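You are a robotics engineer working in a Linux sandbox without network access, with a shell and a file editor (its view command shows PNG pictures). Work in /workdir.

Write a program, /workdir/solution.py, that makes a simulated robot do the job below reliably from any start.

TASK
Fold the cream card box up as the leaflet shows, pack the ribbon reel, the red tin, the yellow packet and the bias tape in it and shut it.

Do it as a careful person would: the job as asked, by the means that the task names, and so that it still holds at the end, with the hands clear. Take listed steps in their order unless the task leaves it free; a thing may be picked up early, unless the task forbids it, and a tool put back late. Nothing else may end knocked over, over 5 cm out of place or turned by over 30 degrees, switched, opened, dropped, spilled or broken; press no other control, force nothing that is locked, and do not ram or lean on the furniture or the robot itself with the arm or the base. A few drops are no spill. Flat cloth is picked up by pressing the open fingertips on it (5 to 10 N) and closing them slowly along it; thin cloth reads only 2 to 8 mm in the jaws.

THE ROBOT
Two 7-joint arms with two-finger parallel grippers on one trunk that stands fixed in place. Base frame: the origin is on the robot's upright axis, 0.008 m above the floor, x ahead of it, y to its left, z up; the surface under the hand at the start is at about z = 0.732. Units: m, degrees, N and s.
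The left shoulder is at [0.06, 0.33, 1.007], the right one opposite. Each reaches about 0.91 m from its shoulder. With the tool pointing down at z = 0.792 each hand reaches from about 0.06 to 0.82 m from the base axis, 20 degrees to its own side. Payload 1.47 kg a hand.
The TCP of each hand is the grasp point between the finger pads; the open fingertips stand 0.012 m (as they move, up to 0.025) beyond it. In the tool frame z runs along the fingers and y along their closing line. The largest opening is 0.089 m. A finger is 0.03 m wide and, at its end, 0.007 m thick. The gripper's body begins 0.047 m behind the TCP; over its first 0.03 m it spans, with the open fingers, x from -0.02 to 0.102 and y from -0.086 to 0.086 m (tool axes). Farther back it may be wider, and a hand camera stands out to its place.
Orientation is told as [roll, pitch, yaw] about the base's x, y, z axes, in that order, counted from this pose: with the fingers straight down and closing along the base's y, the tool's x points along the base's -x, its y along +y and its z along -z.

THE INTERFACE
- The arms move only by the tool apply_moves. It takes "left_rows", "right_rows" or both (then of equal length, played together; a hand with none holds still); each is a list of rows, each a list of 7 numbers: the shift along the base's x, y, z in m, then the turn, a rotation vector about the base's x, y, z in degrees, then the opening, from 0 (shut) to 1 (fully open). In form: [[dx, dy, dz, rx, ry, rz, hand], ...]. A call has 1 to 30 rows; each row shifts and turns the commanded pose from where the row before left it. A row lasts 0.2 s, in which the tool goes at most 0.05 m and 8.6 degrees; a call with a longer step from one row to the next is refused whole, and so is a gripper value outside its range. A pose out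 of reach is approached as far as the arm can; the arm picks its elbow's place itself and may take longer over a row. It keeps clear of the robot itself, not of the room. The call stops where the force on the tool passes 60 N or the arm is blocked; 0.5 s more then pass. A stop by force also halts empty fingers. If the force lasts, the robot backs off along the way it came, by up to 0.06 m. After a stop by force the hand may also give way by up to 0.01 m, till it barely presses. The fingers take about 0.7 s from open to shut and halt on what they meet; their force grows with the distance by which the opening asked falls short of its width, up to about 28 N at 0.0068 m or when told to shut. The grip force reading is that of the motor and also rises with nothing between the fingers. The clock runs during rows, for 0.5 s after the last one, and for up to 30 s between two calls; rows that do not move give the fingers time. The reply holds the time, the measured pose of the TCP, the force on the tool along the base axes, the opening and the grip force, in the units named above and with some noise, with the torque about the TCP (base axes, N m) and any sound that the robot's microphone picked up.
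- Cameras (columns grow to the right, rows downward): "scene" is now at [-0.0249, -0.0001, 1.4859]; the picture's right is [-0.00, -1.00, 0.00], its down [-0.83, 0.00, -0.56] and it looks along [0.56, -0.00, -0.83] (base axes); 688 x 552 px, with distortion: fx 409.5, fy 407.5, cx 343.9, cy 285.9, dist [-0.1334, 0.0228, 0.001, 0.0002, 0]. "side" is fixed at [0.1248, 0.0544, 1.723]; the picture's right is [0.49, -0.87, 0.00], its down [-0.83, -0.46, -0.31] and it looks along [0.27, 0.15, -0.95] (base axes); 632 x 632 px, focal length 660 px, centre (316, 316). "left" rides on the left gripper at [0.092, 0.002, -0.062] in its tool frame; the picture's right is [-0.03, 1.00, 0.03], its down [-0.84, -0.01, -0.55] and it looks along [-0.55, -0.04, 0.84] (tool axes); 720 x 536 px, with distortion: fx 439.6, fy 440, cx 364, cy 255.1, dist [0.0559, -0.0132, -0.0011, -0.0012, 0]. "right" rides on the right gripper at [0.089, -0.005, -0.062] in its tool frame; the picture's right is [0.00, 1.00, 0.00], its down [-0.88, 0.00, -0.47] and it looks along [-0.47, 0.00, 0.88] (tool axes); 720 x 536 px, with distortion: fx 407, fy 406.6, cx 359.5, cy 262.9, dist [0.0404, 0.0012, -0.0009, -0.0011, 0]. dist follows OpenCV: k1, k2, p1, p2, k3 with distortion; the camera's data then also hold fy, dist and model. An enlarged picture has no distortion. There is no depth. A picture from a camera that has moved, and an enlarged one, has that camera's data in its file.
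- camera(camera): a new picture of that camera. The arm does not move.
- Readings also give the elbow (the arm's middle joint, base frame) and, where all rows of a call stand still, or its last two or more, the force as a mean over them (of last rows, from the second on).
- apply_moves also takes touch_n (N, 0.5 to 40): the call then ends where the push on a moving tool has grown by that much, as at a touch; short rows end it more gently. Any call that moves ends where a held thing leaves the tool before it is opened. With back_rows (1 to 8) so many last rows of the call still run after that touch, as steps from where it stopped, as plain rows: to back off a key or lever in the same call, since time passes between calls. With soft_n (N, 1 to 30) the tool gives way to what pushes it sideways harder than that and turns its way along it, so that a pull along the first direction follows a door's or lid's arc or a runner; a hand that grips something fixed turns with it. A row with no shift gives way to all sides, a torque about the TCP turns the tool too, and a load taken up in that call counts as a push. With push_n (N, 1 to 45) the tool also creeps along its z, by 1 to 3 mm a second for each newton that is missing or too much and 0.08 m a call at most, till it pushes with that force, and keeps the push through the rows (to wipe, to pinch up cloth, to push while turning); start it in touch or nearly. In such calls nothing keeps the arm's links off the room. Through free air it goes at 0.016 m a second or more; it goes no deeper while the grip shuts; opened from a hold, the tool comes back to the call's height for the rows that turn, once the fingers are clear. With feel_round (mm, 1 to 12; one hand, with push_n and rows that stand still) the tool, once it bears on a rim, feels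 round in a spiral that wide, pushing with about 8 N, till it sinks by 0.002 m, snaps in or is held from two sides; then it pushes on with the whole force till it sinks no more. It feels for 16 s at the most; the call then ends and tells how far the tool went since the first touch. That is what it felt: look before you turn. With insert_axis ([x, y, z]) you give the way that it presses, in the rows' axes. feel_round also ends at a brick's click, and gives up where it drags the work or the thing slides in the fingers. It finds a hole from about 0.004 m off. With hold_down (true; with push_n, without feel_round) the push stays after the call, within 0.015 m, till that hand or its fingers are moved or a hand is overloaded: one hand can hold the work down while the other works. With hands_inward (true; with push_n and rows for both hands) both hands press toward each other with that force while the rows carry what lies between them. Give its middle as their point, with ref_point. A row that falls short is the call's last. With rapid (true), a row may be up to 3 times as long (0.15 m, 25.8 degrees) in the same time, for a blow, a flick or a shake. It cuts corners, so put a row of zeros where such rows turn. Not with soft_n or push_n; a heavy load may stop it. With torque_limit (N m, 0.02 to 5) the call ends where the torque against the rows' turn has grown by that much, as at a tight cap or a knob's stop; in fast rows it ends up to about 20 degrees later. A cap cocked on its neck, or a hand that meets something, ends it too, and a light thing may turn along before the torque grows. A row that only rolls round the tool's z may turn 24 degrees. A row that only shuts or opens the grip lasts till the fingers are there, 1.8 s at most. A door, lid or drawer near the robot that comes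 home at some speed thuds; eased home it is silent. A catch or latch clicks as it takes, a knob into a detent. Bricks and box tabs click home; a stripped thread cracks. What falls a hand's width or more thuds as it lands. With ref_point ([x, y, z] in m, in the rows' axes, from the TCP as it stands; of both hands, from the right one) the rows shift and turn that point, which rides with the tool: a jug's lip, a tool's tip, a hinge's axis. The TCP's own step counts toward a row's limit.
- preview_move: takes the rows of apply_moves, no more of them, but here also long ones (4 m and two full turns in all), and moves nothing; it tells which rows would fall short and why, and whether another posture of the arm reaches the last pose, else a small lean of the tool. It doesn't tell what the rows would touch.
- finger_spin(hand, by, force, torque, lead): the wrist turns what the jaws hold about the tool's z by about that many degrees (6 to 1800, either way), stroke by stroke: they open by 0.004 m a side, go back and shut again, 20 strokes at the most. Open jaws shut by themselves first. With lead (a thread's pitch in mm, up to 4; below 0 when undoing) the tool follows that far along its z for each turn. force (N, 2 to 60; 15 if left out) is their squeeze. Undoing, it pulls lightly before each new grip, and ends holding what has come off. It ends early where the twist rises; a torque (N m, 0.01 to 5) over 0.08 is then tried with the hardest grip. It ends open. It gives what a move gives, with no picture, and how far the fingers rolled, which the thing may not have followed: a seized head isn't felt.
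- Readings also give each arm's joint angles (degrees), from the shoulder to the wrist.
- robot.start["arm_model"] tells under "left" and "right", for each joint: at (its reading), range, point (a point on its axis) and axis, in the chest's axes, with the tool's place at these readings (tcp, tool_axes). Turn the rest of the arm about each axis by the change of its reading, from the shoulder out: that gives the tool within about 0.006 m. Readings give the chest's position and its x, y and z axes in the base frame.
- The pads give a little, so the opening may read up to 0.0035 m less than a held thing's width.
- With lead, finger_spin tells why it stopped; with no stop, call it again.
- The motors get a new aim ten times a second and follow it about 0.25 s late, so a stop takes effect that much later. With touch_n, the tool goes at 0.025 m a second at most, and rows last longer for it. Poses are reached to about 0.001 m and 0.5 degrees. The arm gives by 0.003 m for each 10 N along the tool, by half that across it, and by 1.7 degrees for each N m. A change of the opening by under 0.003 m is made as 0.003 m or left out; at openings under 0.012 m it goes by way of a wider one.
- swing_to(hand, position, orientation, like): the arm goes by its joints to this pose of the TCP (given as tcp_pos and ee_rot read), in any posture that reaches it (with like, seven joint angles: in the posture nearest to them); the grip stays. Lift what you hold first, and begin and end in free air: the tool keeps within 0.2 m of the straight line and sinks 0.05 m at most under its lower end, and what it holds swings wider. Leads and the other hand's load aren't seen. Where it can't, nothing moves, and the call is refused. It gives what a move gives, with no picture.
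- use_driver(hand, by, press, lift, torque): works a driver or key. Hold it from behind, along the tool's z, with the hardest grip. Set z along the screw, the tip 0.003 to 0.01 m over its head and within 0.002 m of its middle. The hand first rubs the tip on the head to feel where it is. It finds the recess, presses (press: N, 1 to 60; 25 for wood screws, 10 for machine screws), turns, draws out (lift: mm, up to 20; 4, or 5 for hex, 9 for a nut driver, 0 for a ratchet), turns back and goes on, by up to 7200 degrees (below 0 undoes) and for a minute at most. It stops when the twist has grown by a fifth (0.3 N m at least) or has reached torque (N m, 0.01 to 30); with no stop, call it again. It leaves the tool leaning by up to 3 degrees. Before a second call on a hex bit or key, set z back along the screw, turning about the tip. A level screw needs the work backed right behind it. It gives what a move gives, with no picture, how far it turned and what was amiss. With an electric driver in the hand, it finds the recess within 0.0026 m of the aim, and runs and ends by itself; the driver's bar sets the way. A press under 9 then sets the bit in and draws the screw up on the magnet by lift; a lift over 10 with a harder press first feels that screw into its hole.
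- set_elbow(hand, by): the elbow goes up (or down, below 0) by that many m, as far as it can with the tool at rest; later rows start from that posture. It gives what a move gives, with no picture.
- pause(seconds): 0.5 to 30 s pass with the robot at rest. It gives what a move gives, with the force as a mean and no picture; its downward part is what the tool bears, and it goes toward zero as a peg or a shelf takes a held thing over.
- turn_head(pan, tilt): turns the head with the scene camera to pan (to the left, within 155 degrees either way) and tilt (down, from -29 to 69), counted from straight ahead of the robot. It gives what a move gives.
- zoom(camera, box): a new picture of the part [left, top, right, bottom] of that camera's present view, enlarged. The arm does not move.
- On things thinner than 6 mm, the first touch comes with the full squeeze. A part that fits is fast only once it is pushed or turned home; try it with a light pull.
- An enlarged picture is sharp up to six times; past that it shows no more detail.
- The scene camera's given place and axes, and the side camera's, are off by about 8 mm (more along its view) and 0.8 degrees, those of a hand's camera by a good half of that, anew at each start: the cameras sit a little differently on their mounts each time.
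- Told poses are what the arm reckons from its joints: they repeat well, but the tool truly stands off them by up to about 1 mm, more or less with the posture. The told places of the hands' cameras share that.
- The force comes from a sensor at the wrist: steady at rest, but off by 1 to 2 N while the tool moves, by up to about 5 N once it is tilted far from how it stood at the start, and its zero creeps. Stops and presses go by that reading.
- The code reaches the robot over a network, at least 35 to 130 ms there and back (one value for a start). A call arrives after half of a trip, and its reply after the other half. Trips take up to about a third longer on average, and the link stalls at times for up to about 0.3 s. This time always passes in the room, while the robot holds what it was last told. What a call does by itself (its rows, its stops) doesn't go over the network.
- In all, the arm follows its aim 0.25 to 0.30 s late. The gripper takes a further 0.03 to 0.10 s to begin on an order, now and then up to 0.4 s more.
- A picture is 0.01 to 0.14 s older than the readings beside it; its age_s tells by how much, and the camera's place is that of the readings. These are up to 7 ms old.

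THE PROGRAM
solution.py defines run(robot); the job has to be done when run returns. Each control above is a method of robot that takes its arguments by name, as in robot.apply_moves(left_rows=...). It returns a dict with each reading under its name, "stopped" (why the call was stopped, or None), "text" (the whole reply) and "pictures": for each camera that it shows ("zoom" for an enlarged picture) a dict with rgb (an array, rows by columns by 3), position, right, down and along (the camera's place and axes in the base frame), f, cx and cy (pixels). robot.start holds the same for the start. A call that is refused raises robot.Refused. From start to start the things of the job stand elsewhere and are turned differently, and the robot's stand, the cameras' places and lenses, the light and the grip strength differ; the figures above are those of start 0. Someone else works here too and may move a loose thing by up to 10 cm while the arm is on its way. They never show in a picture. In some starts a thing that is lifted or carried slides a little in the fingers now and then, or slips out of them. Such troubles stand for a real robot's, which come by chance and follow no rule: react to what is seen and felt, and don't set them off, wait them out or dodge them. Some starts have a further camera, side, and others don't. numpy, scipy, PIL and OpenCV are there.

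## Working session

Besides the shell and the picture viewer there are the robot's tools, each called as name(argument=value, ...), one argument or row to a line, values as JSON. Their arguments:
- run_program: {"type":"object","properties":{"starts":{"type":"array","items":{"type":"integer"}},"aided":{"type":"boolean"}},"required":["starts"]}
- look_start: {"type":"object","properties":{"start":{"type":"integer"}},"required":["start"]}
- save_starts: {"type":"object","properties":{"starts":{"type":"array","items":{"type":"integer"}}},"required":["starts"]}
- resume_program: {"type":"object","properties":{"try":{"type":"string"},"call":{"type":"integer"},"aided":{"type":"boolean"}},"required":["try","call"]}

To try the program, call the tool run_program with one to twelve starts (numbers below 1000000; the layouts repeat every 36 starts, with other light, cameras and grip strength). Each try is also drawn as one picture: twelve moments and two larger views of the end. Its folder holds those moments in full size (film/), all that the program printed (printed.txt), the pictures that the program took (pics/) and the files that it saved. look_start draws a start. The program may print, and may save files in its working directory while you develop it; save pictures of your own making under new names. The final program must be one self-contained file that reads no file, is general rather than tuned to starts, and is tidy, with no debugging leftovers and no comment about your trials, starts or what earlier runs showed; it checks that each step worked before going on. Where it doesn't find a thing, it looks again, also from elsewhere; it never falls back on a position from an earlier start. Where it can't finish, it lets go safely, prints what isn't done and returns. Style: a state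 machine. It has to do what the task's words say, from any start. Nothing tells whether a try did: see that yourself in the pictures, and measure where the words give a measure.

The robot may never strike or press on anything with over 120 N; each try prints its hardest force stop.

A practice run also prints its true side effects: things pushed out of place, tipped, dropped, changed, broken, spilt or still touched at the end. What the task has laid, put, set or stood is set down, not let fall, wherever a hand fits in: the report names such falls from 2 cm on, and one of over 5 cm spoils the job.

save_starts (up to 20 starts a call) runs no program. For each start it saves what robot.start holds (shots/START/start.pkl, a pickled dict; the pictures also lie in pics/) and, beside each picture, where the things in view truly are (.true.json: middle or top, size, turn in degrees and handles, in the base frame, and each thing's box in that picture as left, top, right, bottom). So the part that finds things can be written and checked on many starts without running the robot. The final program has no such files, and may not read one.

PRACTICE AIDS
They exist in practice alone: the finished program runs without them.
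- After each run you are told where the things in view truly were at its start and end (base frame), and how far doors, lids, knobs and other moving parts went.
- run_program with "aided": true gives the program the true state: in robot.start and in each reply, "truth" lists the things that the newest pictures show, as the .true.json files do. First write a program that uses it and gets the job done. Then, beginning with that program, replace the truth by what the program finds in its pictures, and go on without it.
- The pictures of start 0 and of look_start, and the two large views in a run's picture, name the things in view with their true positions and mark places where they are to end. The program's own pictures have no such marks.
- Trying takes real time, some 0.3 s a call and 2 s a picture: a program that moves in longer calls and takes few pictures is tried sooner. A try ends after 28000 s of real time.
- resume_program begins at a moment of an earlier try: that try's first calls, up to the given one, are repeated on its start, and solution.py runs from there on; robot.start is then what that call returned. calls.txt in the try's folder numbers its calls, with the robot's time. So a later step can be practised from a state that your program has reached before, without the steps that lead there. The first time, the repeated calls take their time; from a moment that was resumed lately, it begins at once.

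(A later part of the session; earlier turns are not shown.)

```bash
cd /workdir && cat src/d_plan.py
```

```text
# ---------------------------------------------------------------- planning the table

# Zones are lists of rectangles in the box frame: half width in u, least and greatest v.
# reaches: a hand, a point that it works at, its facing there, its greatest distance from the shoulder.
# supports: a point, and how far inside the free table top it has to lie.
# brink: a point that is pried at, on the table or beyond it, but not at its very edge.
Stage = namedtuple("Stage", "card work reaches supports brink")
TRAY_STAGE = Stage(
    card=[(143, -142, 158), (100, -212, 0), (130, 0, 335)],
    work=[(165, -160, 160), (100, -205, 0), (35, -228, 0)],
    reaches=[(RIGHT, (86, -48), -90, 690), (RIGHT, (0, -30), -90, 640), (RIGHT, (-86, -48), -90, 690),
             (LEFT, (130, 40), 90, 690), (LEFT, (0, 45), 90, 640), (LEFT, (-100, 38), 90, 690)],
    supports=[((0, -60), 85), ((0, 60), 85), ((0, -138), 50), ((0, 200), 20),
              ((165, -160), 15), ((165, 0), 15), ((165, 160), 15), ((130, 280), 15), ((65, 335), 10)],
    brink=(-143, 38))
LID_STAGE = Stage(
    card=[(95, -110, 135), (130, 135, 335)],
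    work=[(155, 200, 280), (35, 0, 355)],
    reaches=[(RIGHT, (0, 168), -90, 650), (LEFT, (90, 238), 90, 690), (LEFT, (-90, 238), 90, 690),
             (LEFT, (0, 380), 0, 690), (LEFT, (0, 0), 0, 690)],
    supports=[((0, -60), 85), ((0, 60), 85), ((0, 168), 60), ((0, 280), 30),
              ((100, -90), 20), ((155, 140), 15), ((155, 280), 15), ((65, 355), 10)],
    brink=(-130, 238))
MAX_TWIST = 158
MIN_REACH, UPRIGHT_REACH = 270, 670


def outside(zone, place, points):
    """How far points lie outside a zone; place is x, y, z and yaw, each a number or an array."""
    x, y, _, yaw = place
    dx, dy = points[..., 0] - x, points[..., 1] - y
    u, v = dx * cos(yaw) + dy * sin(yaw), dy * cos(yaw) - dx * sin(yaw)
    return np.min([np.hypot(np.maximum(abs(u) - half, 0), v - np.clip(v, low, high))
                   for half, low, high in zone], axis=0)


def clearance(stage, box, place, points):
    """How clear points stay of sliding the box to a place and of working on it there."""
    way = [[a + share * (b - a) for a, b in zip(box, place)] for share in np.linspace(0, 1, 6)]
    return np.min([outside(stage.work, place, points)]
                  + [outside(stage.card, step, points) for step in way], axis=0)


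def choose_place(stage, box, room, items):
    """Where the box should lie for a stage: in reach, on the table, with little to clear away."""
    grid = np.mgrid[330:700:10, -150:300:10, -45:46:5].reshape(3, -1)
    x, y, yaw = np.c_[(box.x, box.y, box.yaw), grid]

    def spot(u, v):
        return np.stack([x + u * cos(yaw) - v * sin(yaw), y + u * sin(yaw) + v * cos(yaw), 0 * x], -1)

    fault = sum(np.maximum(margin - WORKSPACE.read(room, spot(*point)), 0)
                for point, margin in stage.supports)
    fault += np.maximum(20 - abs(WORKSPACE.read(room, spot(*stage.brink))), 0)
    for hand, point, facing, reach in stage.reaches:
        distance = span(spot(*point) - SHOULDER[hand])
        fault += abs(distance - np.clip(distance, MIN_REACH, reach))
        fault += 5 * np.maximum(abs(wrist_twist(hand, spot(*point), yaw + facing)) - MAX_TWIST, 0)
    slide = np.hypot(x - box.x, y - box.y) + 2 * abs(yaw - box.yaw)
    cost = 10 * fault + 0.3 * slide + 40 * (slide > 0) + abs(yaw - 5)
    for item in items:
        cost += 40 * (clearance(stage, box, (x, y, box.z, yaw), item.centre) < item.length / 2 + 8)
    best = cost.argmin()
    return Frame(x[best], y[best], box.z, yaw[best])


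def choose_parking(item, others, room, clear):
    """A free spot on the table for an item; clear tells each cell's distance from the box's way."""
    cells = WORKSPACE.points(item.centre[2])
    distance = span(cells - SHOULDER[RIGHT])
    fault = np.maximum(item.length / 2 + 25 - clear, 0) + 3 * np.maximum(60 - room, 0)
    fault += abs(distance - np.clip(distance, MIN_REACH, UPRIGHT_REACH - 20))
    for other in others:
        fault += np.maximum((item.length + other.length) / 2 + 35 - span(cells - other.centre), 0)
    cost = 20 * fault + span(cells - item.centre)
    return cells[np.unravel_index(cost.argmin(), cost.shape)]


Grasp = namedtuple("Grasp", "facing pitch width opening")


def choose_grasp(item, others, room, walls, shunned):
    """How to take an item so that the fingers have space.

    walls gives the distance from the box, which the fingers' wide upper links
    have to clear too; shunned lists facings at which they met something.
    """
    if item.name in ROUND:
        options = [(facing, item.width) for facing in range(0, 360, 15)]
    else:
        options = [(item.yaw + quarter, item.length if quarter % 180 else item.width)
                   for quarter in range(0, 360, 90)]
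    excess = max(0, span(item.centre - SHOULDER[RIGHT]) - UPRIGHT_REACH)
    ranked = []
    for facing, width in options:
        twist = wrist_twist(RIGHT, item.centre, facing)
        pitch = -min(35, excess / 3.5 / cos(twist)) if abs(twist) < 60 and excess > 15 else 0
        short = max(0, excess - 15 + 3.5 * pitch * cos(twist))
        hand = Frame(*item.centre, facing)
        for gap in (12, 8, 5):
            opening = min(OPEN, width + 2 * gap)
            fingers, links = (hand.point([(x, side * (opening / 2 + y), 0) for x in (-15, 0, 15)
                                          for y in depths for side in (1, -1)])
                              for depths in ((0, 13), (0, 10, 20, 30)))
            space = min([walls(links).min()] + [other.distance(fingers).min() for other in others])
            cost = (30 * max(0, 5 - space) + 30 * max(0, 5 - walls(fingers).min())
                    + 10 * short + 10 * max(0, abs(twist) - MAX_TWIST)
                    + 150 * sum(abs(wrap(facing - tried, 180)) < 20 for tried in shunned)
                    + 2 * max(0, -25 - WORKSPACE.read(room, hand.point([(110, 0, 0)]))[0])
                    + 3 * (width - opening) + 100 * (width > item.width) + 0.1 * abs(twist + 90))
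            ranked.append((cost, Grasp(facing, pitch, width, opening)))
    return min(ranked)[1]
```

```bash
cd /workdir && cat src/f_job.py
```

```text
# ---------------------------------------------------------------- the job

WALL_TOP = 57
EAR_SPLAY = -13
SET_TIME = 8
CREASE_TORQUE = 210
TABS = 2
SLOTS = {REEL: (28, 40), TAPE: (-39, 33), TIN: (-33, -37), PACKET: (37, -31)}


class State(Enum):
    SURVEY = "finding the blank and the items"
    PLACE_BLANK = "laying the blank within reach"
    SIDES = "folding up the sides"
    BACK_EARS = "folding in the back ears"
    FRONT_EARS = "folding in the front ears"
    FRONT_WALL = "folding up the front wall"
    INNER_WALL = "rolling the inner wall into its slots"
    PLACE_TRAY = "bringing the lid within reach"
    WINGS = "folding up the lid's wings"
    FLAP = "folding up the lid's flap"
    PACK = "packing the items"
    SHUT = "shutting the lid"
    DONE = "done"


class Job:
    """The state machine: each state's method does a step, checks it and names the next state."""

    def __init__(self, robot):
        self.arms = Arms(robot)
        self.bench = Bench(self.arms)
        self.seats = {}
        self.shunned = {name: [] for name in SLOTS}
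        self.effort = 1.0

    @property
    def box(self):
        return self.bench.box

    def run(self, state=State.SURVEY):
        setbacks, upset = Counter(), False
        while state is not State.DONE:
            try:
                if upset:
                    self.recover(state)
                self.effort = 1 + 0.15 * min(setbacks[state], 2)
                state, upset = getattr(self, state.name.lower())(), False
            except Setback as setback:
                print(f"Setback in {state.value}: {setback}.")
                setbacks[state] += 1
                upset = True
                if setbacks[state] > (8 if state is State.PACK else 4):
                    return self.give_up(state)
        print("The box is folded, packed and shut.")

    def recover(self, state):
        self.let_go()
        if state is State.SURVEY:
            self.bench.turn_head()
        else:
            self.bench.find_again()

    def give_up(self, state):
        with contextlib.suppress(Setback):
            self.let_go()
        states = list(State)
        print("Not done:", ", ".join(left.value for left in states[states.index(state):-1]) + ".")

    def let_go(self):
        """Set down what is held, take the load off the box and draw the hands up and apart."""
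        if self.arms.carrying:
            self.set_down(self.arms.aim[RIGHT].position[2] - self.box.z)
        for hand in HANDS:
            self.unload(hand)
        for hand in HANDS:
            above = self.arms.aim[hand].no_lower_than(self.box.z + 260)
            self.arms.move(hand, [above.shifted(20 * heading(self.box.yaw + FACING[hand]))], pace=20)
            self.arms.resync(hand)

    # ------------------------------------------------------------ shared moves

    def travel(self, hand, goal):
        self.arms.travel(hand, goal, self.box.z + CLEAR_HEIGHT)

    def against(self, hand, pose, force):
        return self.arms.against(hand, pose, self.box.vector(force))

    def force(self, hand):
        return self.arms.force(hand) @ turn(UP, self.box.yaw)

    def hold(self, hand, v, lean, load, height=CARD):
        """Pin the box down with shut fingers on its middle line, leaning away from the other hand."""
        tip = Tip(self.box, FACING[hand], SHUT, lean * heading(FACING[hand]))
        seat = tip.at((0, v, height + 13 * sin(lean)))
        self.travel(hand, seat.shifted(5 * UP))
        self.seats[hand] = seat
        self.arms.move(hand, [self.against(hand, seat, (0, 0, load / 2))], pace=5, settle=2)
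        self.brace(hand, (0, 0, load))

    def brace(self, hand, force):
        """Press on the seat, ready for the sideways push of the other hand."""
        if abs(self.arms.pose(hand).position[2] - self.seats[hand].position[2]) > 4:
            raise Setback("the holding hand is not on the box")
        self.arms.bear(hand, self.box.vector(force))

    def unload(self, hand):
        if hand in self.seats:
            self.arms.move(hand, [self.seats.pop(hand)], pace=5, settle=2)

    def pin(self, hand, v, lean, watch):
        """Hold the box with one hand while the other watches that it is where it should be."""
        self.bench.locate(OTHER[hand], watch)
        aimed_at = self.box.point((0, v, 0))
        self.hold(hand, v, lean, 36)
        self.bench.locate(OTHER[hand], watch)
        if span(self.box.point((0, v, 0)) - aimed_at) > 8:
            raise Setback("the box moved before it was held")

    def withdraw(self, hand, v):
        self.unload(hand)
        self.travel(hand, Tip(self.box, FACING[hand]).at((0, v, CLEAR_HEIGHT)))

    # ------------------------------------------------------------ folding

    def pry(self, hand, pad, hinge, outward, length, angle):
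        """Push a pad on a flat panel's edge, toward its crease, and swing it up by friction.

        The crease then keeps the edge high enough for a finger to get under it.
        Where the pad slips off, it pushes harder.
        """
        def at(radius, height, push=0, support=0):
            return self.against(hand, pad.at(hinge + radius * outward + height * UP),
                                push * outward + support * UP)

        def swung(a):
            bend = min(a / 15, 1) * CREASE_TORQUE / length
            return at((length - 1) * cos(a), base + (length - 1) * sin(a),
                      extra + squeeze * cos(a) + bend * sin(a), squeeze * sin(a) - bend * cos(a))

        self.travel(hand, at(length + 6, 5))
        for squeeze, load in ((14, 36), (17, 41), (20, 45)):
            self.brace(OTHER[hand], load * UP - 0.45 * squeeze * outward)
            extra, approach = 0, [at(length + 6, 0, 0, 4), at(length + 2, 0, 1, 4)]
            for path in (approach, []):
                self.arms.move(hand, path + [at(length - 1, 0, squeeze + extra, 3)], pace=3, settle=2)
                extra += np.clip(squeeze - self.force(hand) @ outward, -5, 5)
            base = pad.where(self.arms.pose(hand))[2]
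            self.arms.move(hand, [swung(a) for a in range(0, angle + 1, 4)])
            lifted = self.force(hand) @ outward > 2
            self.arms.move(hand, [at((length + 3) * cos(0.8 * angle), (length + 3) * sin(0.8 * angle)),
                                  at(length + 6, length * sin(0.4 * angle))])
            if lifted:
                return
        raise Setback("the pad slips off the card's edge")

    def fold_up(self, name, along, length, overfold=None):
        """Stand a panel up with the left hand.  An overfold (angle, force) makes it stay upright."""
        panel = PANELS[name]
        outward = heading(panel.outward)
        facing = 0 if panel.outward == 90 else 90
        hinge = np.array([*panel.hinge, 0]) + along * heading(facing)
        pad = Tip(self.box, facing, OPEN, 3 * outward, OPEN / 2 * sin(facing - panel.outward))
        pitch = 15 * heading(facing) if overfold else UPRIGHT
        lever = length - 12

        def at(radius, height, pitched=0):
            return pad.at(hinge + radius * outward + height * UP, lean=pad.lean + pitched * pitch)

        def on_face(a, gap=0):
            return at(lever * cos(a) + 1.5 * sin(a), 1.5 + gap + lever * sin(a) - 1.5 * cos(a), 1)

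        if self.bench.folds.get(name, 0) < 15:
            self.pry(LEFT, pad, hinge, outward, length, 48)
        else:
            self.travel(LEFT, at(length + 6, 15))
        self.arms.move(LEFT, [at(length + 5, length * sin(18) - 12)]
                       + [at((length - 6) * cos(a), (length - 6) * sin(a) - 10) for a in (20, 30, 40)]
                       + [at(length * cos(a) - 3, length * sin(a) - 10.5, (a - 40) / 50)
                          for a in range(50, 91, 10)], settle=2)
        if self.force(LEFT) @ outward < 1.8:
            raise Setback("the panel did not come up")
        if overfold:
            top, press = overfold
            self.arms.move(LEFT, [self.against(LEFT, on_face(a), np.interp(a, (133, top), (5, press * self.effort))
                                               * (sin(a) * outward - cos(a) * UP))
                                  for a in (100, 110, 120, 128, *np.linspace(134, top, 4))], settle=2)
            self.arms.call("pause", seconds=SET_TIME)
            self.arms.move(LEFT, [on_face(a, 2) for a in range(top, 59, -10)])
        else:
            self.arms.move(LEFT, [at(length, 35)])

    def fold_ear(self, hand, su, sv):
        """Sweep an ear round its corner and pinch it against its side, so that it stays in.

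        That makes the side sag, so the outer finger stands it upright again.
        """
        tip = Tip(self.box, FACING[hand])

        def at(inward, beyond, opening, height=22):
            return tip.at((su * (86.5 - inward), sv * (78.2 + beyond), height), opening=opening)

        self.travel(hand, at(-52, 55, SHUT, 9))
        self.arms.move(hand, [at(44 * sin(a) - 14, 44 * cos(a) + 16, SHUT, 9 + 8 * sin(a))
                              for a in range(0, 79, 13)], pace=10, settle=2)
        self.arms.move(hand, [at(20, 25, 20), at(10, 25, 40)] + [at(0, 25, 60)] * 3 + [at(0, -30, 60)],
                       pace=10, settle=2)
        self.arms.move(hand, [at(0, -30, opening) for opening in (45, 30, 20, 12)], settle=2)
        self.arms.move(hand, [at(0, -30, opening) for opening in (30, 45, 60, 80, 80)]
                       + [at(36, -30, 80, 40), at(40, -30, 80, 40)], pace=8, settle=2)
        self.arms.move(hand, [at(34, -30, 80, 42), at(34, -30, 80, 100)], pace=20)

    def survey(self):
        self.bench.survey()
        return State.PLACE_BLANK

    def place_blank(self):
        place = self.make_room(TRAY_STAGE, LID_STAGE)
        if place != self.box:
            self.withdraw(RIGHT, -200)
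            self.bench.locate(LEFT, 130)
            self.carry_blank(place)
            self.bench.locate(LEFT, 130)
            self.check_place(place)
        return State.SIDES

    def sides(self):
        self.withdraw(RIGHT, -200)
        self.pin(RIGHT, -30, 25, watch=130)
        for su in (FAR, NEAR):
            if self.bench.folds.get(("side", su), 0) < 80:
                self.fold_up(("side", su), 38, 53.2, overfold=(146, 17))
                self.bench.folds.update({("ear", su, sv): EAR_SPLAY for sv in (BACK, FRONT)})
                self.bench.check_fold(("side", su), 80, LEFT, 130)
        return State.BACK_EARS

    def back_ears(self):
        if RIGHT not in self.seats:
            self.pin(RIGHT, -30, 25, watch=130)
        self.fold_ears(LEFT, BACK)
        self.withdraw(RIGHT, -200)
        return State.FRONT_EARS

    def front_ears(self):
        self.hold_for_front()
        self.fold_ears(RIGHT, FRONT)
        return State.FRONT_WALL

    def fold_ears(self, hand, sv):
        for su in (FAR, NEAR):
            if self.bench.folds.get(("ear", su, sv), 0) < 80:
                self.fold_ear(hand, su, sv)
                self.bench.check_fold(("ear", su, sv), 80, hand, 130 * sv)

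    def hold_for_front(self):
        if LEFT not in self.seats:
            self.pin(LEFT, 45, 20, watch=-130)

    def front_wall(self):
        """Raise the front wall; it is too long to pry, so its last panel is pried first."""
        self.hold_for_front()
        outward = heading(-90)
        pad = Tip(self.box, 0, OPEN, 3 * outward, OPEN / 2)

        def at(radius, angle, drop):
            return pad.at((0, -81.5 - radius * cos(angle), radius * sin(angle) - drop))

        if "inner" not in self.bench.folds:
            self.pry(RIGHT, pad, 138 * outward, outward, 54.2, 56)
            self.bench.folds["inner"] = 20
        else:
            self.travel(RIGHT, at(116, 0, -2))
        self.arms.move(RIGHT, [at(116, 0, -2)] * 2 + [at(103, a, 12) for a in range(10, 81, 5)], settle=2)
        loaded = self.force(RIGHT)
        self.arms.move(RIGHT, [at(116, a, 0) for a in (60, 45, 30)], settle=2)
        if np.linalg.norm(loaded - self.force(RIGHT)) < 1:
            raise Setback("the front wall did not come up")
        self.bench.folds.update(front=25, rim=3)
        return State.INNER_WALL

    def inner_wall(self):
        self.hold_for_front()
        if self.bench.folds["inner"] < 45:
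            self.roll_wall()
            self.latch_wall(NEAR)
        elif self.arms.clicks < TABS:
            self.roll_wall_again()
            self.latch_wall(FAR)
        self.withdraw(LEFT, 200)
        return State.PLACE_TRAY

    def low_finger(self, v, height, push=0, press=0, side=NEAR):
        """Pose of the open right hand, canted to one side so that its other finger clears the walls."""
        finger = Tip(self.box, 9 * side - 90, OPEN, 32 * heading(90 - 81 * side), -48 * side)
        return self.against(RIGHT, finger.at((8 * side, v, height)), (0, push, press))

    def roll_wall(self):
        """Push the front wall upright, fold its rim, and roll its inner part down behind the ears."""
        def rolling(edge, rim, inner, lever):
            """The fingertip's back or front edge on the inner wall, with the creases at these angles."""
            slope, force = rim + inner, CREASE_TORQUE / (lever + 5)
            return self.low_finger(-81.5 + 6.7 * sin(rim) + lever * sin(slope) - 1.5 * cos(slope) - 15 * edge,
                                   56.6 + 6.7 * cos(rim) + lever * cos(slope) + 1.5 * sin(slope),
                                   -force * cos(slope - 15), force * sin(slope - 15))

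        self.travel(RIGHT, self.low_finger(-220, 28))
        self.arms.move(RIGHT, [self.low_finger(-98 - 90 * cos(a), 3 + 90 * sin(a)) for a in range(20, 71, 10)]
                       + [self.low_finger(-98, 84)] + [rolling(BACK, a, 48, 16) for a in (15, 25, 35)],
                       pace=10, settle=2)
        if np.linalg.norm(self.force(RIGHT)) < 1.5:
            raise Setback("the finger missed the wall")
        self.bench.folds.update(front=45, rim=10, inner=25)
        self.arms.move(RIGHT, [rolling(BACK, 38, 52, 16), rolling(FRONT, 40, 52, 14)]
                       + [rolling(FRONT, *step) for step in np.linspace((42, 58, 43), (50, 116, 40), 7)], pace=4)

    def roll_wall_again(self):
        """Worked creases are limp, so one finger holds the wall upright while the other rolls."""
        def straddle(heel, toe):
            gap = np.subtract(toe, heel)
            return Tip(self.box, 0, span(gap), bearing(gap) * heading(-90)).at((0, *(heel + gap / 2)))

        def pivot(angle):
            lean = np.interp(angle, (30, 54), (0, 32)) * heading(90 - angle)
            return Tip(self.box, -angle, OPEN, lean, -48).at((angle / 10, 12 * sin(angle) - 73, 20))

        heels = [(-146, 22), (-140, 8)] + [(-83 - 36 * cos(a), 36 * sin(a)) for a in range(15, 91, 15)]
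        path = [straddle(heel, heel + OPEN * heading(32)[:2]) for heel in heels]
        self.travel(RIGHT, path[0])
        self.arms.move(RIGHT, path + [straddle(heels[-1], (-44, 62))], pace=10, settle=4)
        self.arms.move(RIGHT, [straddle((-83, 40 - slope / 10), (-77 + 36 * sin(slope), 57 + 36 * cos(slope)))
< truncated lines 334-336 >
...(0, 82, 6)])

    def latch_wall(self, side):
        """Keep the inner wall in with the low finger and press the rim with the other, till both tabs click."""
        self.brace(LEFT, (0, -7, 38))
        for push in (9, 11, 14):
            self.arms.move(RIGHT, [self.low_finger(-60, 20, push, side=side)], pace=2, settle=2)
            if self.force(RIGHT)[1] < 1.5:
                raise Setback("the inner wall got away from the finger")
            self.bench.folds.update(rim=35, inner=65)
            if self.force(RIGHT)[2] > 12:
                raise Setback("the inner wall is caught on a side")
            self.arms.move(RIGHT, [self.low_finger(-60, 13, push, side=side)], pace=2, settle=3)
            self.arms.move(RIGHT, [self.low_finger(-60, height, push - ease, press, side) for height, ease, press
                                   in ((10, 1, 10), (8, 3, 32), (7, 6, 43))], pace=2, settle=10)
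            if self.arms.clicks >= TABS:
                self.bench.folds.update(front=90, rim=90, inner=90)
                self.arms.move(RIGHT, [self.low_finger(v, height, side=side)
                                       for v, height in ((-59, 9), (-55, 20), (-50, 70))], pace=5)
                return
        raise Setback("the tabs did not click into their slots")

    def place_tray(self):
        place = self.make_room(LID_STAGE)
        if place != self.box:
            self.bench.locate(RIGHT, -130)
            self.draw_tray(place)
            self.bench.locate(RIGHT, -130)
            self.check_place(place)
        return State.WINGS

    def wings(self):
        self.pin(RIGHT, 168, 25, watch=310)
        for su in (FAR, NEAR):
            if self.bench.folds.get(("wing", su), 0) < 85:
                self.fold_up(("wing", su), 238, 45, overfold=(151, 5))
                self.bench.check_fold(("wing", su), 85, LEFT, 310)
        self.unload(RIGHT)
        return State.FLAP

    def flap(self):
        """The flap is left springy, so that it will bear on the front wall and keep the lid shut."""
        self.pin(RIGHT, 146, 25, watch=310)
        self.fold_up("flap", 0, 45)
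        self.bench.folds["flap"] = 45
        self.withdraw(LEFT, 310)
        self.withdraw(RIGHT, -100)
        return State.PACK

    # ------------------------------------------------------------ moving the box

    def make_room(self, *stages):
        """Choose the box's place for the first stage, and park the items that are in its way."""
        bench, moves, start = self.bench, [], self.box
        for stage in stages:
            place = choose_place(stage, start, bench.room, bench.items.values())
            moves.append((stage, start, place))
            start = place
        clear = np.min([clearance(*move, WORKSPACE.xy) for move in moves], axis=0)
        for name in SLOTS:
            item = bench.items[name]
            if clearance(*moves[0], item.centre) < item.length / 2 + 5:
                self.arms.stand_aside(LEFT)
                self.park(name, clear)
        return moves[0][2]

    def way_to(self, place):
        steps = max(span(np.subtract(place, self.box)) / 8, abs(place.yaw - self.box.yaw) / 2, 1)
        return [self.box.toward(place, share) for share in np.linspace(0, 1, int(steps) + 2)[1:]]

    def check_place(self, place):
        if span(np.subtract(place, self.box)) > 15 or abs(place.yaw - self.box.yaw) > 5:
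            raise Setback("the box did not follow the hand")

    def carry_blank(self, place):
        """Clamp the flat blank lightly between a pad of each hand, edge to edge, and slide it."""
        edges = {LEFT: np.array([-123, 138.1, 0]), RIGHT: np.array([-83, -192.2, 0])}
        outward = {hand: heading(FACING[hand]) for hand in HANDS}
        pads = {hand: Tip(self.box, 0, OPEN, 3 * outward[hand], -OPEN / 2 * outward[hand][1]) for hand in HANDS}

        def play(steps, **options):
            self.arms.move_both({hand: [
                self.arms.against(hand, pads[hand].at(edges[hand] + gap * outward[hand] + height * UP, frame=box),
                                  box.vector(push * outward[hand] + support * UP))
                for box, gap, height, push, support in steps] for hand in HANDS}, **options)

        for hand in HANDS:
            self.travel(hand, pads[hand].at(edges[hand] + 5 * outward[hand] + 6 * UP))
        play([(self.box, 5, 0, 0, 4)] * 3 + [(self.box, 2, 0, 1, 3), (self.box, -0.5, 0, 6, 3)], pace=3, settle=3)
        for lift in (1.2, 1):
            edges = {hand: pads[hand].where(self.arms.pose(hand)) for hand in HANDS}
            play([(self.box, 0, lift, 5.5, 0)], settle=3)
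        way = self.way_to(place)
        for first in range(0, len(way), 6):
            if min(self.force(hand) @ outward[hand] for hand in HANDS) < 1.5:
                raise Setback("the blank is not between the pads")
            play([(box, 0, 0.5, 5.5, 0) for box in way[first:first + 6]], settle=2)
            self.bench.box = way[first:first + 6][-1]
        play([(place, 0, 0.5, 0, 0), (place, 4, 0.5, 0, 0), (place, 5, 12, 0, 0)], pace=4)

    def draw_tray(self, place):
        """Take the tray by its front wall and slide it."""
        tip, grip = Tip(self.box, 0, 6), (0, -78, 35)
        self.travel(RIGHT, tip.at(grip, opening=40))
        self.arms.move(RIGHT, [tip.at(grip)], settle=4)
        if self.arms.pose(RIGHT).opening < 6.5:
            self.arms.move(RIGHT, [tip.at(grip, opening=40)], settle=2)
            raise Setback("the front wall is not in the fingers")
        self.arms.move(RIGHT, [tip.at(grip, frame=box) for box in self.way_to(place)], settle=1)
        self.bench.box = place
        self.arms.move(RIGHT, [tip.at(grip, frame=place, opening=40)], settle=2)

    # ------------------------------------------------------------ moving the items

    def plan_grasp(self, name):
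        bench = self.bench
        return choose_grasp(bench.items[name], bench.others(name), bench.room, bench.from_walls,
                            self.shunned[name])

    def pick(self, name):
        """Look at an item from close by, till it is seen to stay put, and take it."""
        bench = self.bench
        view = bench.view_from(RIGHT, bench.items[name].centre + 120 * UP, self.plan_grasp(name).facing)
        for _ in range(4):
            if name not in bench.measure_items(view):
                bench.spot_items(bench.overview(), [name])
            item, grasp = bench.items[name], self.plan_grasp(name)
            tip = Tip(Frame(*item.centre, grasp.facing), 0, grasp.width, grasp.pitch * heading(0))
            low = tip.at((0, 0, 4 + 15 * abs(sin(grasp.pitch))))._replace(opening=grasp.opening)
            self.travel(RIGHT, low.shifted(60 * UP))
            view = bench.view(RIGHT)
            if name in bench.measure_items(view) and span(bench.items[name].centre - item.centre) < 4:
                break
        else:
            raise Setback(f"the {name} cannot be seen from close by")
        self.arms.move(RIGHT, [low.shifted(25 * UP)], pace=20)
        if self.arms.move(RIGHT, [low], pace=5, touch_n=7):
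            self.shunned[name].append(grasp.facing)
            raise Setback(f"the fingers met something beside the {name}")
        # Packets would crush in a hard grip, and the jaws make small steps only from wider open.
        for opening in grasp.width - np.arange(4, 12, 1.5):
            self.arms.move(RIGHT, [low._replace(opening=opening + slack) for slack in (4, 4, 4, 0)], settle=3)
            if self.arms.grip(RIGHT) > (8 if name in ROUND else 3.5):
                self.arms.carrying = True
                return tip, tip.where(low)
        self.arms.move(RIGHT, [low], settle=2)
        raise Setback(f"the {name} is not in the fingers")

    def carry(self, name, goal):
        """Carry the held item low, but over the box's walls, to above a goal, and set it down."""
        start, path, margin = self.arms.aim[RIGHT], [], self.bench.items[name].length / 2 + 45
        goal = goal._replace(opening=start.opening)
        for pose in [start] * 2 + self.arms.track(RIGHT, [goal], 20, 8):
            over_box = "front" in self.bench.folds and outside([(90, -85, 335)], self.box, pose.position) < margin
            path.append(pose.shifted(UP * (WALL_TOP + 12 if over_box else 32)))
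        self.arms.move(RIGHT, path, pace=20, settle=1)
        if self.arms.grip(RIGHT) < 1:
            raise Setback(f"the {name} slipped out of the fingers")
        self.set_down(path[-1].position[2] - goal.position[2] + 4)

    def set_down(self, depth):
        """Lower the held item till it stands on something, and open just enough to leave it."""
        aim = self.arms.aim[RIGHT]
        self.arms.carrying = False
        if self.arms.grip(RIGHT) >= 1:
            self.arms.move(RIGHT, [aim.shifted(-depth * UP)], pace=5, touch_n=4)
            loose = self.arms.aim[RIGHT]._replace(opening=self.arms.pose(RIGHT).opening + 9)
            self.arms.move(RIGHT, [loose], settle=3)
            self.arms.move(RIGHT, [loose.shifted(70 * UP)], pace=20)

    def park(self, name, clear):
        bench = self.bench
        tip, grip = self.pick(name)
        item = bench.items[name]
        spot = choose_parking(item, bench.others(name), bench.room, clear)
        spin = 0
        if name not in ROUND:
            spin = wrap(bearing(spot - SHOULDER[RIGHT]) - 90 - item.yaw, 180)
        self.carry(name, tip.at(grip, frame=Frame(*spot, tip.frame.yaw + spin)))
        bench.items[name] = item._replace(centre=spot, yaw=item.yaw + spin)

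    def is_packed(self, name):
        """Whether an item lies in the box, clear of where the wings and the flap will go."""
        item = self.bench.items[name]
        lining, _ = along_outline(np.array([(80, -67, 0), (80, 76, 0), (-80, 76, 0), (-80, -67, 0)]))
        return self.bench.in_box(item) and item.distance(self.box.point(lining)).min() > 0

    def pack(self):
        """Move one item; the state comes again till a look into the box shows all four."""
        bench = self.bench
        seen = bench.measure_items(bench.locate(RIGHT, -60))
        unsure = [name for name in SLOTS if self.is_packed(name) and name not in seen]
        if unsure:
            bench.spot_items(bench.overview(), unsure)
        name = next((name for name in SLOTS if not self.is_packed(name)), None)
        if name is None:
            return State.SHUT
        grasp = self.plan_grasp(name)
        if grasp.pitch or grasp.width > bench.items[name].width:
            self.park(name, clearance(LID_STAGE, self.box, self.box, WORKSPACE.xy))
        else:
            tip, grip = self.pick(name)
            slot = Frame(*self.box.point((*SLOTS[name], CARD)), self.box.yaw + FACING[RIGHT])
            self.carry(name, tip.at(grip, frame=slot))
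            bench.items[name] = bench.items[name]._replace(centre=np.array(slot[:3]), yaw=slot.yaw)
        return State.PACK

    # ------------------------------------------------------------ shutting

    def shut(self):
        """The left hand swings the lid over and lowers it while the right tucks the flap in."""
        self.bench.locate(RIGHT, -130)
        self.hold(RIGHT, -67, 38, 22, height=WALL_TOP)
        self.swing_lid()
        self.tuck_flap()
        self.press_lid()
        if self.bench.measure_items(self.bench.view_over(RIGHT, -60)):
            raise Setback("the lid sprang open")
        for hand in HANDS:
            self.arms.stand_aside(hand)
        return State.DONE

    def lid_finger(self, v, height, lean):
        """Pose for the outer face of the left hand's leading finger."""
        return Tip(self.box, 0, OPEN, lean * heading(90), 51).at((0, v, height))

    def on_lid(self, along, slope, lean=25, hinge=82):
        return self.lid_finger(hinge - along * cos(slope) + 1.5 * sin(slope),
                               54.3 + along * sin(slope) + 1.5 * cos(slope), lean)

    def swing_lid(self):
        """Push back wall and lid upright by the flap, then slide onto the lid and tip it forward."""
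        def under_flap(wall, lid, flap, along):
            lid, flap = wall + lid, wall + lid + flap
            return self.lid_finger(
                81.6 + 52.9 * cos(wall) + 153.2 * cos(lid) + along * cos(flap) + 1.5 * sin(flap),
                1.5 + 52.9 * sin(wall) + 153.2 * sin(lid) + along * sin(flap) - 1.5 * cos(flap), 20)

        def on_arc(radius, slope, lean):
            return self.lid_finger(82 - radius * cos(slope), 54.4 + radius * sin(slope), lean)

        self.travel(LEFT, self.lid_finger(335, 14, 20))
        self.arms.move(LEFT, [self.lid_finger(312, 14, 20)]
                       + [under_flap(a, min(a, 12), 52, 20) for a in (2, 5, 10, 15, 20, 25, 30)])
        self.arms.move(LEFT, [under_flap(a, 15, 60, 18) for a in range(35, 86, 5)], settle=3)
        self.bench.folds.update(back=49, lid=20)
        self.arms.move(LEFT, [on_arc(167, *step) for step in ((70, 29), (65, 38), (60, 47), (56, 55), (54, 61))],
                       settle=2)
        self.arms.move(LEFT, [on_arc(136, 54, 57)], pace=10, settle=1)
        self.arms.move(LEFT, [self.on_lid(*step) for step in
                              ((128, 47, 43), (114, 46, 37), (100, 45, 31), (84, 44), (84, 38))], settle=3)
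        if np.linalg.norm(self.force(LEFT)) > 8:
            raise Setback("the lid is caught on a wall")

    def tuck_flap(self):
        """The left hand straddles the back corner, which frees the right to push the flap in."""
        holder = Tip(self.box, FACING[RIGHT], SHUT, 38 * heading(FACING[RIGHT]))

        def straddle(lean):
            return Tip(self.box, 0, OPEN, lean * heading(90), -OPEN / 2).at((0, 92, 44))

        def pusher(v, height, lean=0):
            return holder.at((0, v, height), lean=lean * heading(90))

        self.unload(RIGHT)
        self.arms.move(RIGHT, [holder.at((0, -69, 72)), holder.at((0, -150, 72))])
        self.arms.move(LEFT, [self.on_lid(84, 32, hinge=85), self.on_lid(85, 26, hinge=88), straddle(25)],
                       pace=5, settle=3)
        self.arms.move(RIGHT, [pusher(-140, 78, 12)])
        self.arms.move(RIGHT, [pusher(-116, 76, 12), pusher(-98, 65, 8), pusher(-80, 63), pusher(-79, 58)],
                       pace=5, settle=2)
        self.bench.folds["lid"] = 43
        self.arms.move(LEFT, [straddle(13)], swivel=1, settle=2)
        self.arms.move(RIGHT, [pusher(-165, 70)])
        self.arms.move(LEFT, [straddle(16).shifted(self.box.vector((0, 8, 16))), self.lid_finger(120, 150, 20),
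                              self.lid_finger(200, 250, 0)])

    def press_lid(self):
        tip = Tip(self.box, FACING[RIGHT])
        self.travel(RIGHT, tip.at((0, -50, 80)))
        self.arms.move(RIGHT, [tip.at((0, -50, WALL_TOP - 3))], pace=5, settle=10)
        if self.force(RIGHT)[2] > 10:
            raise Setback("the lid does not go down")


def run(robot):
    Job(robot).run()
```

```bash
cd /workdir && cat src/a_model.py src/b_vision.py
```

```text
"""Fold the cream card box, pack the four notions in it and shut it.

Units are mm, degrees and N.  Places on the box are given in its own frame: the
origin lies on the table under the middle of its floor, v points to the lid, u
to the far side wall and w up.  The job itself is the state machine in Job.
"""
import contextlib
import itertools
import re
from collections import Counter, namedtuple
from enum import Enum

import cv2
import numpy as np
from scipy import ndimage
from scipy.optimize import least_squares
from scipy.spatial.transform import Rotation

LEFT, RIGHT, SCENE = "left", "right", "scene"
HANDS = (LEFT, RIGHT)
OTHER = {LEFT: RIGHT, RIGHT: LEFT}
UP = np.array([0.0, 0.0, 1.0])


class Setback(Exception):
    """A step did not work and may be tried again."""


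# ---------------------------------------------------------------- geometry

def cos(angle):
    return np.cos(np.radians(angle))


def sin(angle):
    return np.sin(np.radians(angle))


def wrap(angle, period=360):
    return (angle + period / 2) % period - period / 2


def heading(angle):
    return np.array([cos(angle), sin(angle), 0.0])


def bearing(vector):
    return np.degrees(np.arctan2(vector[..., 1], vector[..., 0]))


def span(vector):
    """Level length of one or many vectors."""
    return np.hypot(vector[..., 0], vector[..., 1])


def at_most(vector, length):
    return vector * length / max(np.linalg.norm(vector), length)


def turn(axis, angle):
    return Rotation.from_rotvec(np.radians(angle) * np.asarray(axis, float)).as_matrix()


class Frame(namedtuple("Frame", "x y z yaw")):
    """A level frame, told in the robot's base frame."""

    def vector(self, local):
        return np.asarray(local, float) @ turn(UP, self.yaw).T

    def point(self, local):
        return self.vector(local) + self[:3]

    def local(self, point):
        return (np.asarray(point, float) - self[:3]) @ turn(UP, self.yaw)

    def nudged(self, step):
        """Moved by a step along x, along y and round, the last in mm at 115 mm from the origin."""
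        return Frame(self.x + step[0], self.y + step[1], self.z, self.yaw + step[2] / 2)

    def toward(self, other, share):
        return Frame(*(np.array(self) + share * (np.array(other) - self)))


# ---------------------------------------------------------------- the blank

CARD = 3.0
FAR, NEAR = 1, -1
BACK, FRONT = 1, -1

Panel = namedtuple("Panel", "parent hinge outward outline")


def cut_blank():
    """The panels of the flat blank, each hinged to its parent."""
    def across(parent, hinge, *half):
        outline = list(half) + [(-u, v) for u, v in reversed(half)]
        return Panel(parent, (0, hinge), 90 * np.sign(hinge), outline)

    panels = {
        "floor": across(None, 0, (86.5, -81.5), (86.5, 81.6)),
        "front": across("floor", -81.5, (87.9, -81.5), (87.9, -134.7)),
        "rim": across("front", -134.7, (83.6, -134.7), (83.3, -141.4)),
        "inner": across("rim", -141.4, (83.3, -141.4), (80.8, -192.2), (65, -192.2),
                        (61.5, -195.4), (33.5, -195.4), (30, -192.2)),
        "back": across("floor", 81.6, (86.5, 81.6), (86.5, 134.5)),
        "lid": across("back", 134.5, (82.2, 134.5), (82.2, 287.7)),
        "flap": across("lid", 287.7, (77.4, 287.7), (65.2, 332.7)),
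    }
    side = np.array([(86.5, -78.2), (139.7, -78.2), (139.7, 78.2), (86.5, 78.2)])
    ear = np.array([(90.4, 78.2), (137.7, 78.2), (137.7, 118.3), (128.3, 138.1), (90.4, 138.1)])
    wing = np.array([(82.2, 141.4), (91.5, 143.3), (101.5, 150.3), (110, 159.8), (119, 174),
                     (127.2, 190.7), (127.2, 263.2), (82.2, 281.3)])
    for su in (FAR, NEAR):
        panels["side", su] = Panel("floor", (86.5 * su, 0), 90 - 90 * su, side * (su, 1))
        panels["wing", su] = Panel("lid", (82.2 * su, 0), 90 - 90 * su, wing * (su, 1))
        for sv in (BACK, FRONT):
            panels["ear", su, sv] = Panel(("side", su), (0, 78.2 * sv), 90 * sv, ear * (su, sv))
    return panels


PANELS = cut_blank()


def folded_outline(name, folds):
    """A panel's mid-plane outline in the box frame, given the angles of the creases."""
    points = np.array([(u, v, CARD / 2) for u, v in PANELS[name].outline])
    while name is not None:
        panel = PANELS[name]
        hinge = np.array([*panel.hinge, CARD / 2])
        crease = turn(heading(panel.outward - 90), folds.get(name, 0))
        points = hinge + (points - hinge) @ crease.T
        name = panel.parent
    return points


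def along_outline(outline):
    """Points every 4 mm along an outline, clear of its corners, and its direction at each."""
    samples = []
    for corner, edge in zip(outline, np.roll(outline, -1, 0) - outline):
        length = np.linalg.norm(edge)
        samples += [(corner + edge * along / length, edge / length) for along in np.arange(4, length - 3, 4)]
    return np.swapaxes(samples, 0, 1)


# ---------------------------------------------------------------- vision

TABLE_Z, TABLE_BLUE = 732.0, 0.3
REEL, TIN, PACKET, TAPE = "ribbon reel", "red tin", "yellow packet", "bias tape"
ROUND = (REEL, TIN)
USUAL_SIZE = {REEL: (51, 51), TIN: (45, 45), PACKET: (57, 37), TAPE: (69, 34)}
PRINT_GAP = {REEL: 4, TIN: 12, PACKET: 12, TAPE: 40}
ITEM_HEIGHT = 18.0
REEL_LABEL = 0.75


class Item(namedtuple("Item", "name centre length width yaw")):
    @property
    def whole(self):
        """Whether the size seen is that of the whole item."""
        return np.allclose((self.length, self.width), USUAL_SIZE[self.name], rtol=0.2)

    def distance(self, points):
        local = abs(Frame(*self.centre, self.yaw).local(points))
        if self.name in ROUND:
            return span(local) - self.length / 2
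        return np.maximum(local[..., 0] - self.length / 2, local[..., 1] - self.width / 2)


class Grid:
    """A level raster: rows run along the base's x, columns along its y."""

    def __init__(self, centre, radius, cell):
        self.corner, self.cell = np.asarray(centre[:2], float) - radius, cell
        self.shape = (int(2 * radius / cell) + 1,) * 2
        self.xy = self.corner + cell * np.moveaxis(np.indices(self.shape), 0, -1)

    def points(self, z):
        return np.dstack([self.xy, np.full(self.shape, z)])

    def fill(self, polygons):
        mask = np.zeros(self.shape, np.uint8)
        for polygon in polygons:
            cells = (polygon[:, :2] - self.corner) / self.cell
            cv2.fillPoly(mask, [np.round(cells[:, ::-1]).astype(np.int32)], 1)
        return mask > 0

    def hull(self, mask):
        return cv2.convexHull(self.xy[mask].astype(np.float32))[:, 0]

    def distance(self, mask):
        """Distance from the marked cells, negative inside them."""
        if not mask.any():
            return np.full(self.shape, 1000.0)
        return self.cell * (ndimage.distance_transform_edt(~mask) - ndimage.distance_transform_edt(mask))

    def read(self, values, points):
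        cells = (np.asarray(points)[..., :2] - self.corner) / self.cell
        return ndimage.map_coordinates(values, np.moveaxis(cells, -1, 0), order=1, mode="nearest")


WORKSPACE = Grid((650, 50), 750, 5)


class Camera:
    """What is learnt about one camera: its mounting error and how it renders colours."""

    def __init__(self, slack):
        self.slack = slack * np.array([8, 8, 8, 0.8, 0.8, 0.8])
        self.mount = np.zeros(6)
        self.white = None
        self.table_blue = None


class View:
    """A picture that can be read at points of the base frame."""

    def __init__(self, camera, picture):
        self.camera, self.picture = camera, picture
        self.rgb = cv2.GaussianBlur(picture["rgb"].astype(np.float32), (0, 0), 0.8) + 10
        self.axes = np.array([picture["right"], picture["down"], picture["along"]], float)

    @property
    def eye(self):
        return 1000 * np.asarray(self.picture["position"]) + self.camera.mount[:3] @ self.axes

    def project(self, points):
        picture = self.picture
        rays = (points - self.eye) @ (turn(self.camera.mount[3:], 1) @ self.axes).T
        x, y = np.moveaxis(rays[..., :2] / np.maximum(rays[..., 2:], 1), -1, 0)
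        if picture.get("dist") is not None:
            k1, k2, p1, p2, k3 = picture["dist"]
            x, y = np.clip(x, -3, 3), np.clip(y, -3, 3)
            r2 = np.minimum(x * x + y * y, 2)
            k = 1 + k1 * r2 + k2 * r2 ** 2 + k3 * r2 ** 3
            x, y = (x * k + 2 * p1 * x * y + p2 * (r2 + 2 * x * x),
                    y * k + 2 * p2 * x * y + p1 * (r2 + 2 * y * y))
        return np.stack([picture["f"] * x + picture["cx"],
                         picture.get("fy", picture["f"]) * y + picture["cy"]], -1)

    def shows(self, centre, radius):
        pixels = self.project(np.array([centre + radius * heading(a) for a in range(0, 360, 30)]))
        return (pixels > 0).all() and (pixels < self.rgb.shape[1::-1]).all()

    def colours(self, pixels):
        """Colours at a 2-D array of pixels; almost black outside the picture."""
        return cv2.remap(self.rgb, np.clip(pixels, -9, 9999).astype(np.float32), None,
                         cv2.INTER_LINEAR, borderValue=(1, 1, 1))

    def learn_colours(self, card, table):
        """Of these cells of the workspace, the brightest are card and the somewhat bluer ones table."""
        rgb = self.colours(self.project(WORKSPACE.points(TABLE_Z)))
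        card, table = (rgb[cells & (rgb.max(-1) > 50)] for cells in (card, table))
        if len(card) < 200:
            raise Setback("the blank is not in view")
        white = np.median(card[card[:, 0] >= np.percentile(card[:, 0], 80)], axis=0)
        blue = np.log(table[:, 2] / table[:, 0] * white[0] / white[2])
        self.camera.white = white
        self.camera.table_blue = np.percentile(np.r_[TABLE_BLUE, blue[abs(blue - TABLE_BLUE) < 0.18]], 70)

    def tints(self, pixels):
        """Brightness, and red and blue against green, all relative to the card."""
        rgb = self.colours(pixels) / self.camera.white
        return rgb.mean(-1), np.log(rgb[..., 0] / rgb[..., 1]), np.log(rgb[..., 2] / rgb[..., 1])

    def card_and_table(self, pixels):
        light, red, blue = self.tints(pixels)
        glare = light * self.camera.white.mean() > 240
        table = (blue - red > 0.45 * self.camera.table_blue) & (light > 0.13) & ~glare
        return ~table & (light > 0.4) & (blue - red > -0.3) & (abs(red) < 0.2), table

    def likeness(self, name, pixels):
        """How strongly an item's colour shows; card and table score about nought."""
        light, red, blue = self.tints(pixels)
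        return (light > 0.12) * np.clip({
            REEL: -red - np.maximum(blue, 0.3 * red),
            TIN: red - 0.5 * abs(blue),
            PACKET: -blue - abs(red),
            TAPE: np.minimum(2 * red + blue, 3 * (blue - red)),
        }[name], 0, 0.9)

    def faces(self, box, folds):
        """The panels' outlines in the box frame, each on its face toward the camera."""
        eye, faces = box.local(self.eye), []
        for name in PANELS:
            points = folded_outline(name, folds)
            normal = np.cross(points, np.roll(points, -1, 0)).sum(0)
            normal *= np.sign(normal @ (eye - points[0])) / np.linalg.norm(normal)
            faces.append(points + normal * CARD / 2)
        return faces

    def silhouette(self, box, folds):
        """Points of the box that lie on its silhouette, and the outward normals in the picture."""
        faces = self.faces(box, folds)
        mask = np.zeros(self.rgb.shape[:2], np.uint8)
        for face in faces:
            cv2.fillPoly(mask, [np.round(self.project(box.point(face))).astype(np.int32)], 1)
        points, tangents = np.concatenate([along_outline(face) for face in faces], axis=1)
        mask = cv2.morphologyEx(mask, cv2.MORPH_CLOSE, np.ones((9, 9), np.uint8))
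        pixels = self.project(box.point(points))
        normals = (self.project(box.point(points + tangents)) - pixels) @ [[0, 1], [-1, 0]]
        normals /= np.linalg.norm(normals, axis=1, keepdims=True) + 1e-9
        before, after = (ndimage.map_coordinates(mask, (pixels + k * normals).T[::-1], order=0, cval=9)
                         .astype(int) for k in (-3, 3))
        keep = before + after == 1
        return points[keep], (normals * (before - after)[:, None])[keep]

    def match(self, box, folds, reach):
        """Pair silhouette points with the nearest end of the card within reach pixels.

        Raised panels may be shaded, so only their hue tells them from the table.
        Flat ones are bright, but may overhang it.
        """
        points, normals = self.silhouette(box, folds)
        if not len(points):
            return Match(self, points, normals, normals, 0.0)
        pixels = self.project(box.point(points))
        steps = np.arange(-reach - 8.0, reach + 9.0)
        lines = pixels[:, None] + steps[:, None] * normals[:, None]
        card, table = self.card_and_table(lines)
        light, red, blue = self.tints(lines)
        flat = points[:, 2:] <= CARD
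        hue = np.clip((red - blue) / self.camera.table_blue, -1, 0)
        drop = -np.gradient(0.2 * hue + flat * light, axis=1)
        ends = np.where(flat, np.roll(card, 3, 1) & np.roll(~card, -7, 1),
                        np.roll(~table, 3, 1) & np.roll(table, -3, 1))
        edge = (drop > 0.02) & (drop == ndimage.maximum_filter1d(drop, 9, axis=1)) & ends & (abs(steps) <= reach)
        rows = np.flatnonzero(edge.any(1))
        best = np.where(edge, abs(steps), np.inf).argmin(1)[rows]
        a, b, c = (drop[rows, best + k] for k in (-1, 0, 1))
        offset = steps[best] + 0.5 * (a - c) / (a - 2 * b + c - 1e-6)
        found = pixels[rows] + offset[:, None] * normals[rows]
        return Match(self, points[rows], normals[rows], found, len(rows) / len(points))


class Match(namedtuple("Match", "view points normals found share")):
    def misfit(self, box):
        """Misfit in pixels; high points count less, as the creases' angles are inexact."""
        miss = ((self.view.project(box.point(self.points)) - self.found) * self.normals).sum(1)
        return miss / (1 + self.points[:, 2] / 25)


def search_box(view, guess, folds, distance, angle):
    """Rough place of the box, within a distance and an angle of the guess."""
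    field, patch = Grid(guess, 380 + distance, 5), Grid(guess, 380, 5)
    card, table = view.card_and_table(view.project(field.points(guess.z)))
    seen = card.astype(np.float32) - table
    eye, results = view.eye, []
    outlines = [folded_outline(name, folds) for name in PANELS]
    for yaw in guess.yaw + np.arange(-angle, angle + 1, 3):
        rays = [guess._replace(yaw=yaw).point(outline) - eye for outline in outlines]
        inside = patch.fill([eye + ray * (guess.z - eye[2]) / ray[:, 2:] for ray in rays]).astype(np.float32)
        template = 3 * inside - 2 * cv2.dilate(inside, np.ones((9, 9), np.uint8))
        _, score, _, (column, row) = cv2.minMaxLoc(cv2.matchTemplate(seen, template, cv2.TM_CCORR))
        results.append((score, Frame(*(field.xy[row, column] + 380), guess.z, yaw)))
    return max(results)[1]


Sighting = namedtuple("Sighting", "box match doubt")


def fit_box(view, box, folds):
    """Refine the box's place by its silhouette; the doubt is in mm."""
    def misfit(step):
        return np.concatenate([match.misfit(box.nudged(step)), step / 50])

    for reach in (24, 12, 6, 4):
        match = view.match(box, folds, reach)
        if not match.share:
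            return Sighting(box, match, np.inf)
        result = least_squares(misfit, np.zeros(3), loss="cauchy", f_scale=reach / 4)
        box = box.nudged(result.x)
    return Sighting(box, match, 3 / (np.linalg.svd(result.jac, compute_uv=False)[-1] + 1e-6))


def sight_box(view, guess, folds, distance, angle):
    """Fit the box where it is thought to be, unless a search finds a much better match."""
    near = fit_box(view, guess, folds)
    far = fit_box(view, search_box(view, guess, folds, distance, angle), folds)
    better = far.match.share > 1.15 * near.match.share and len(far.match.points) > len(near.match.points)
    return far if better or near.doubt > 3 else near


def measure_fold(view, box, folds, name):
    """A raised panel's angle, by the flutes in its cut top edge; nought if they do not show."""
    flutes = np.sqrt(abs(cv2.cornerMinEigenVal(np.log(view.rgb[..., 0]), 5)))
    angles, scores = np.arange(30, 126), []
    for angle in angles:
        points, _ = along_outline(folded_outline(name, {**folds, name: angle}))
        pixels = view.project(box.point(points[points[:, 2] > 0.9 * points[:, 2].max()]))
        scores.append(np.percentile(ndimage.map_coordinates(flutes, pixels.T[::-1], order=1), 35))
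    scores = ndimage.gaussian_filter1d(scores, 1)
    return angles[scores.argmax()] if scores.max() > 0.03 else 0


def calibrate(matches, box):
    """Solve for the flat blank's place and the cameras' mounting errors together."""
    cameras = list(dict.fromkeys(match.view.camera for match in matches))

    def misfit(values):
        for camera, mount in zip(cameras, values[3:].reshape(-1, 6)):
            camera.mount = mount * camera.slack
        return np.concatenate([match.misfit(box.nudged(values)) / 3 for match in matches]
                              + [values[:3] / 100, values[3:]])

    result = least_squares(misfit, np.zeros(3 + 6 * len(cameras)))
    return box.nudged(result.x), 3 * np.sqrt(np.mean(misfit(result.x) ** 2))


def find_item(view, name, z, grid, allowed):
    """The footprint of an item that rests at height z, found by its colour, or None."""
    score = view.likeness(name, view.project(grid.points(z + ITEM_HEIGHT))) * allowed
    smooth = ndimage.gaussian_filter(score, 5 / grid.cell)
    peak = np.unravel_index(smooth.argmax(), smooth.shape)
    mask = ndimage.binary_opening(score > np.clip(0.4 * smooth[peak], 0.15, 0.35))
    labels, _ = ndimage.label(grid.distance(mask) <= PRINT_GAP[name] / 2)
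    mask &= labels == labels[peak]
    if smooth[peak] < 0.16 or not 150 < mask.sum() * grid.cell ** 2 < 6000:
        return None
    shape, eye = grid.hull(mask), view.eye
    if name in ROUND:
        # Only the far and lateral edges are those of the top: the near one may be the side's.
        sight = Frame(*eye[:2], z, bearing(shape.mean(0) - eye[:2]))
        along, across, _ = sight.local(np.c_[shape, np.full(len(shape), z)]).T
        centre = sight.point((along.max() - np.ptp(across) / 2, across.min() + np.ptp(across) / 2, 0))
        diameter = (np.ptp(across) + grid.cell) / (REEL_LABEL if name == REEL else 1)
        return Item(name, centre, diameter, diameter, 0)
    foot = eye[:2] + (shape - eye[:2]) * (eye[2] - z - 2) / (eye[2] - z - ITEM_HEIGHT)
    area, shape = cv2.intersectConvexConvex(shape, foot.astype(np.float32))
    if area <= 0:
        return None
    centre, size, yaw = cv2.minAreaRect(shape)
    width, length = np.sort(size) + grid.cell
    return Item(name, np.array([*centre, z]), length, width, yaw + 90 * (size[1] > size[0]))


def distance_from_blank(box):
    return WORKSPACE.distance(WORKSPACE.fill([box.point(folded_outline(name, {})) for name in PANELS]))


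def map_table(view, box):
    """For each cell of the workspace, how far it lies inside the free part of the table top."""
    pixels = view.project(WORKSPACE.points(box.z))
    card, table = view.card_and_table(pixels)
    light, red, blue = view.tints(pixels)
    from_blank = distance_from_blank(box)
    beside = table & (from_blank > 10) & (from_blank < 40)
    if not beside.any():
        raise Setback("no table shows round the blank")
    table &= np.hypot(red - np.median(red[beside]), blue - np.median(blue[beside])) < 0.13
    table &= light < 1.5 * np.median(light[beside])
    labels, _ = ndimage.label(ndimage.binary_opening(table | (from_blank < 10), iterations=2))
    top = WORKSPACE.fill([WORKSPACE.hull((labels == labels.flat[from_blank.argmin()]) & table)])
    leaflet = ndimage.binary_closing(card & (from_blank > 12), iterations=2)
    leaflet = ndimage.binary_propagation(ndimage.binary_erosion(leaflet, iterations=9),
                                         mask=ndimage.binary_opening(leaflet, iterations=2))
    return WORKSPACE.distance(~top | leaflet)
```

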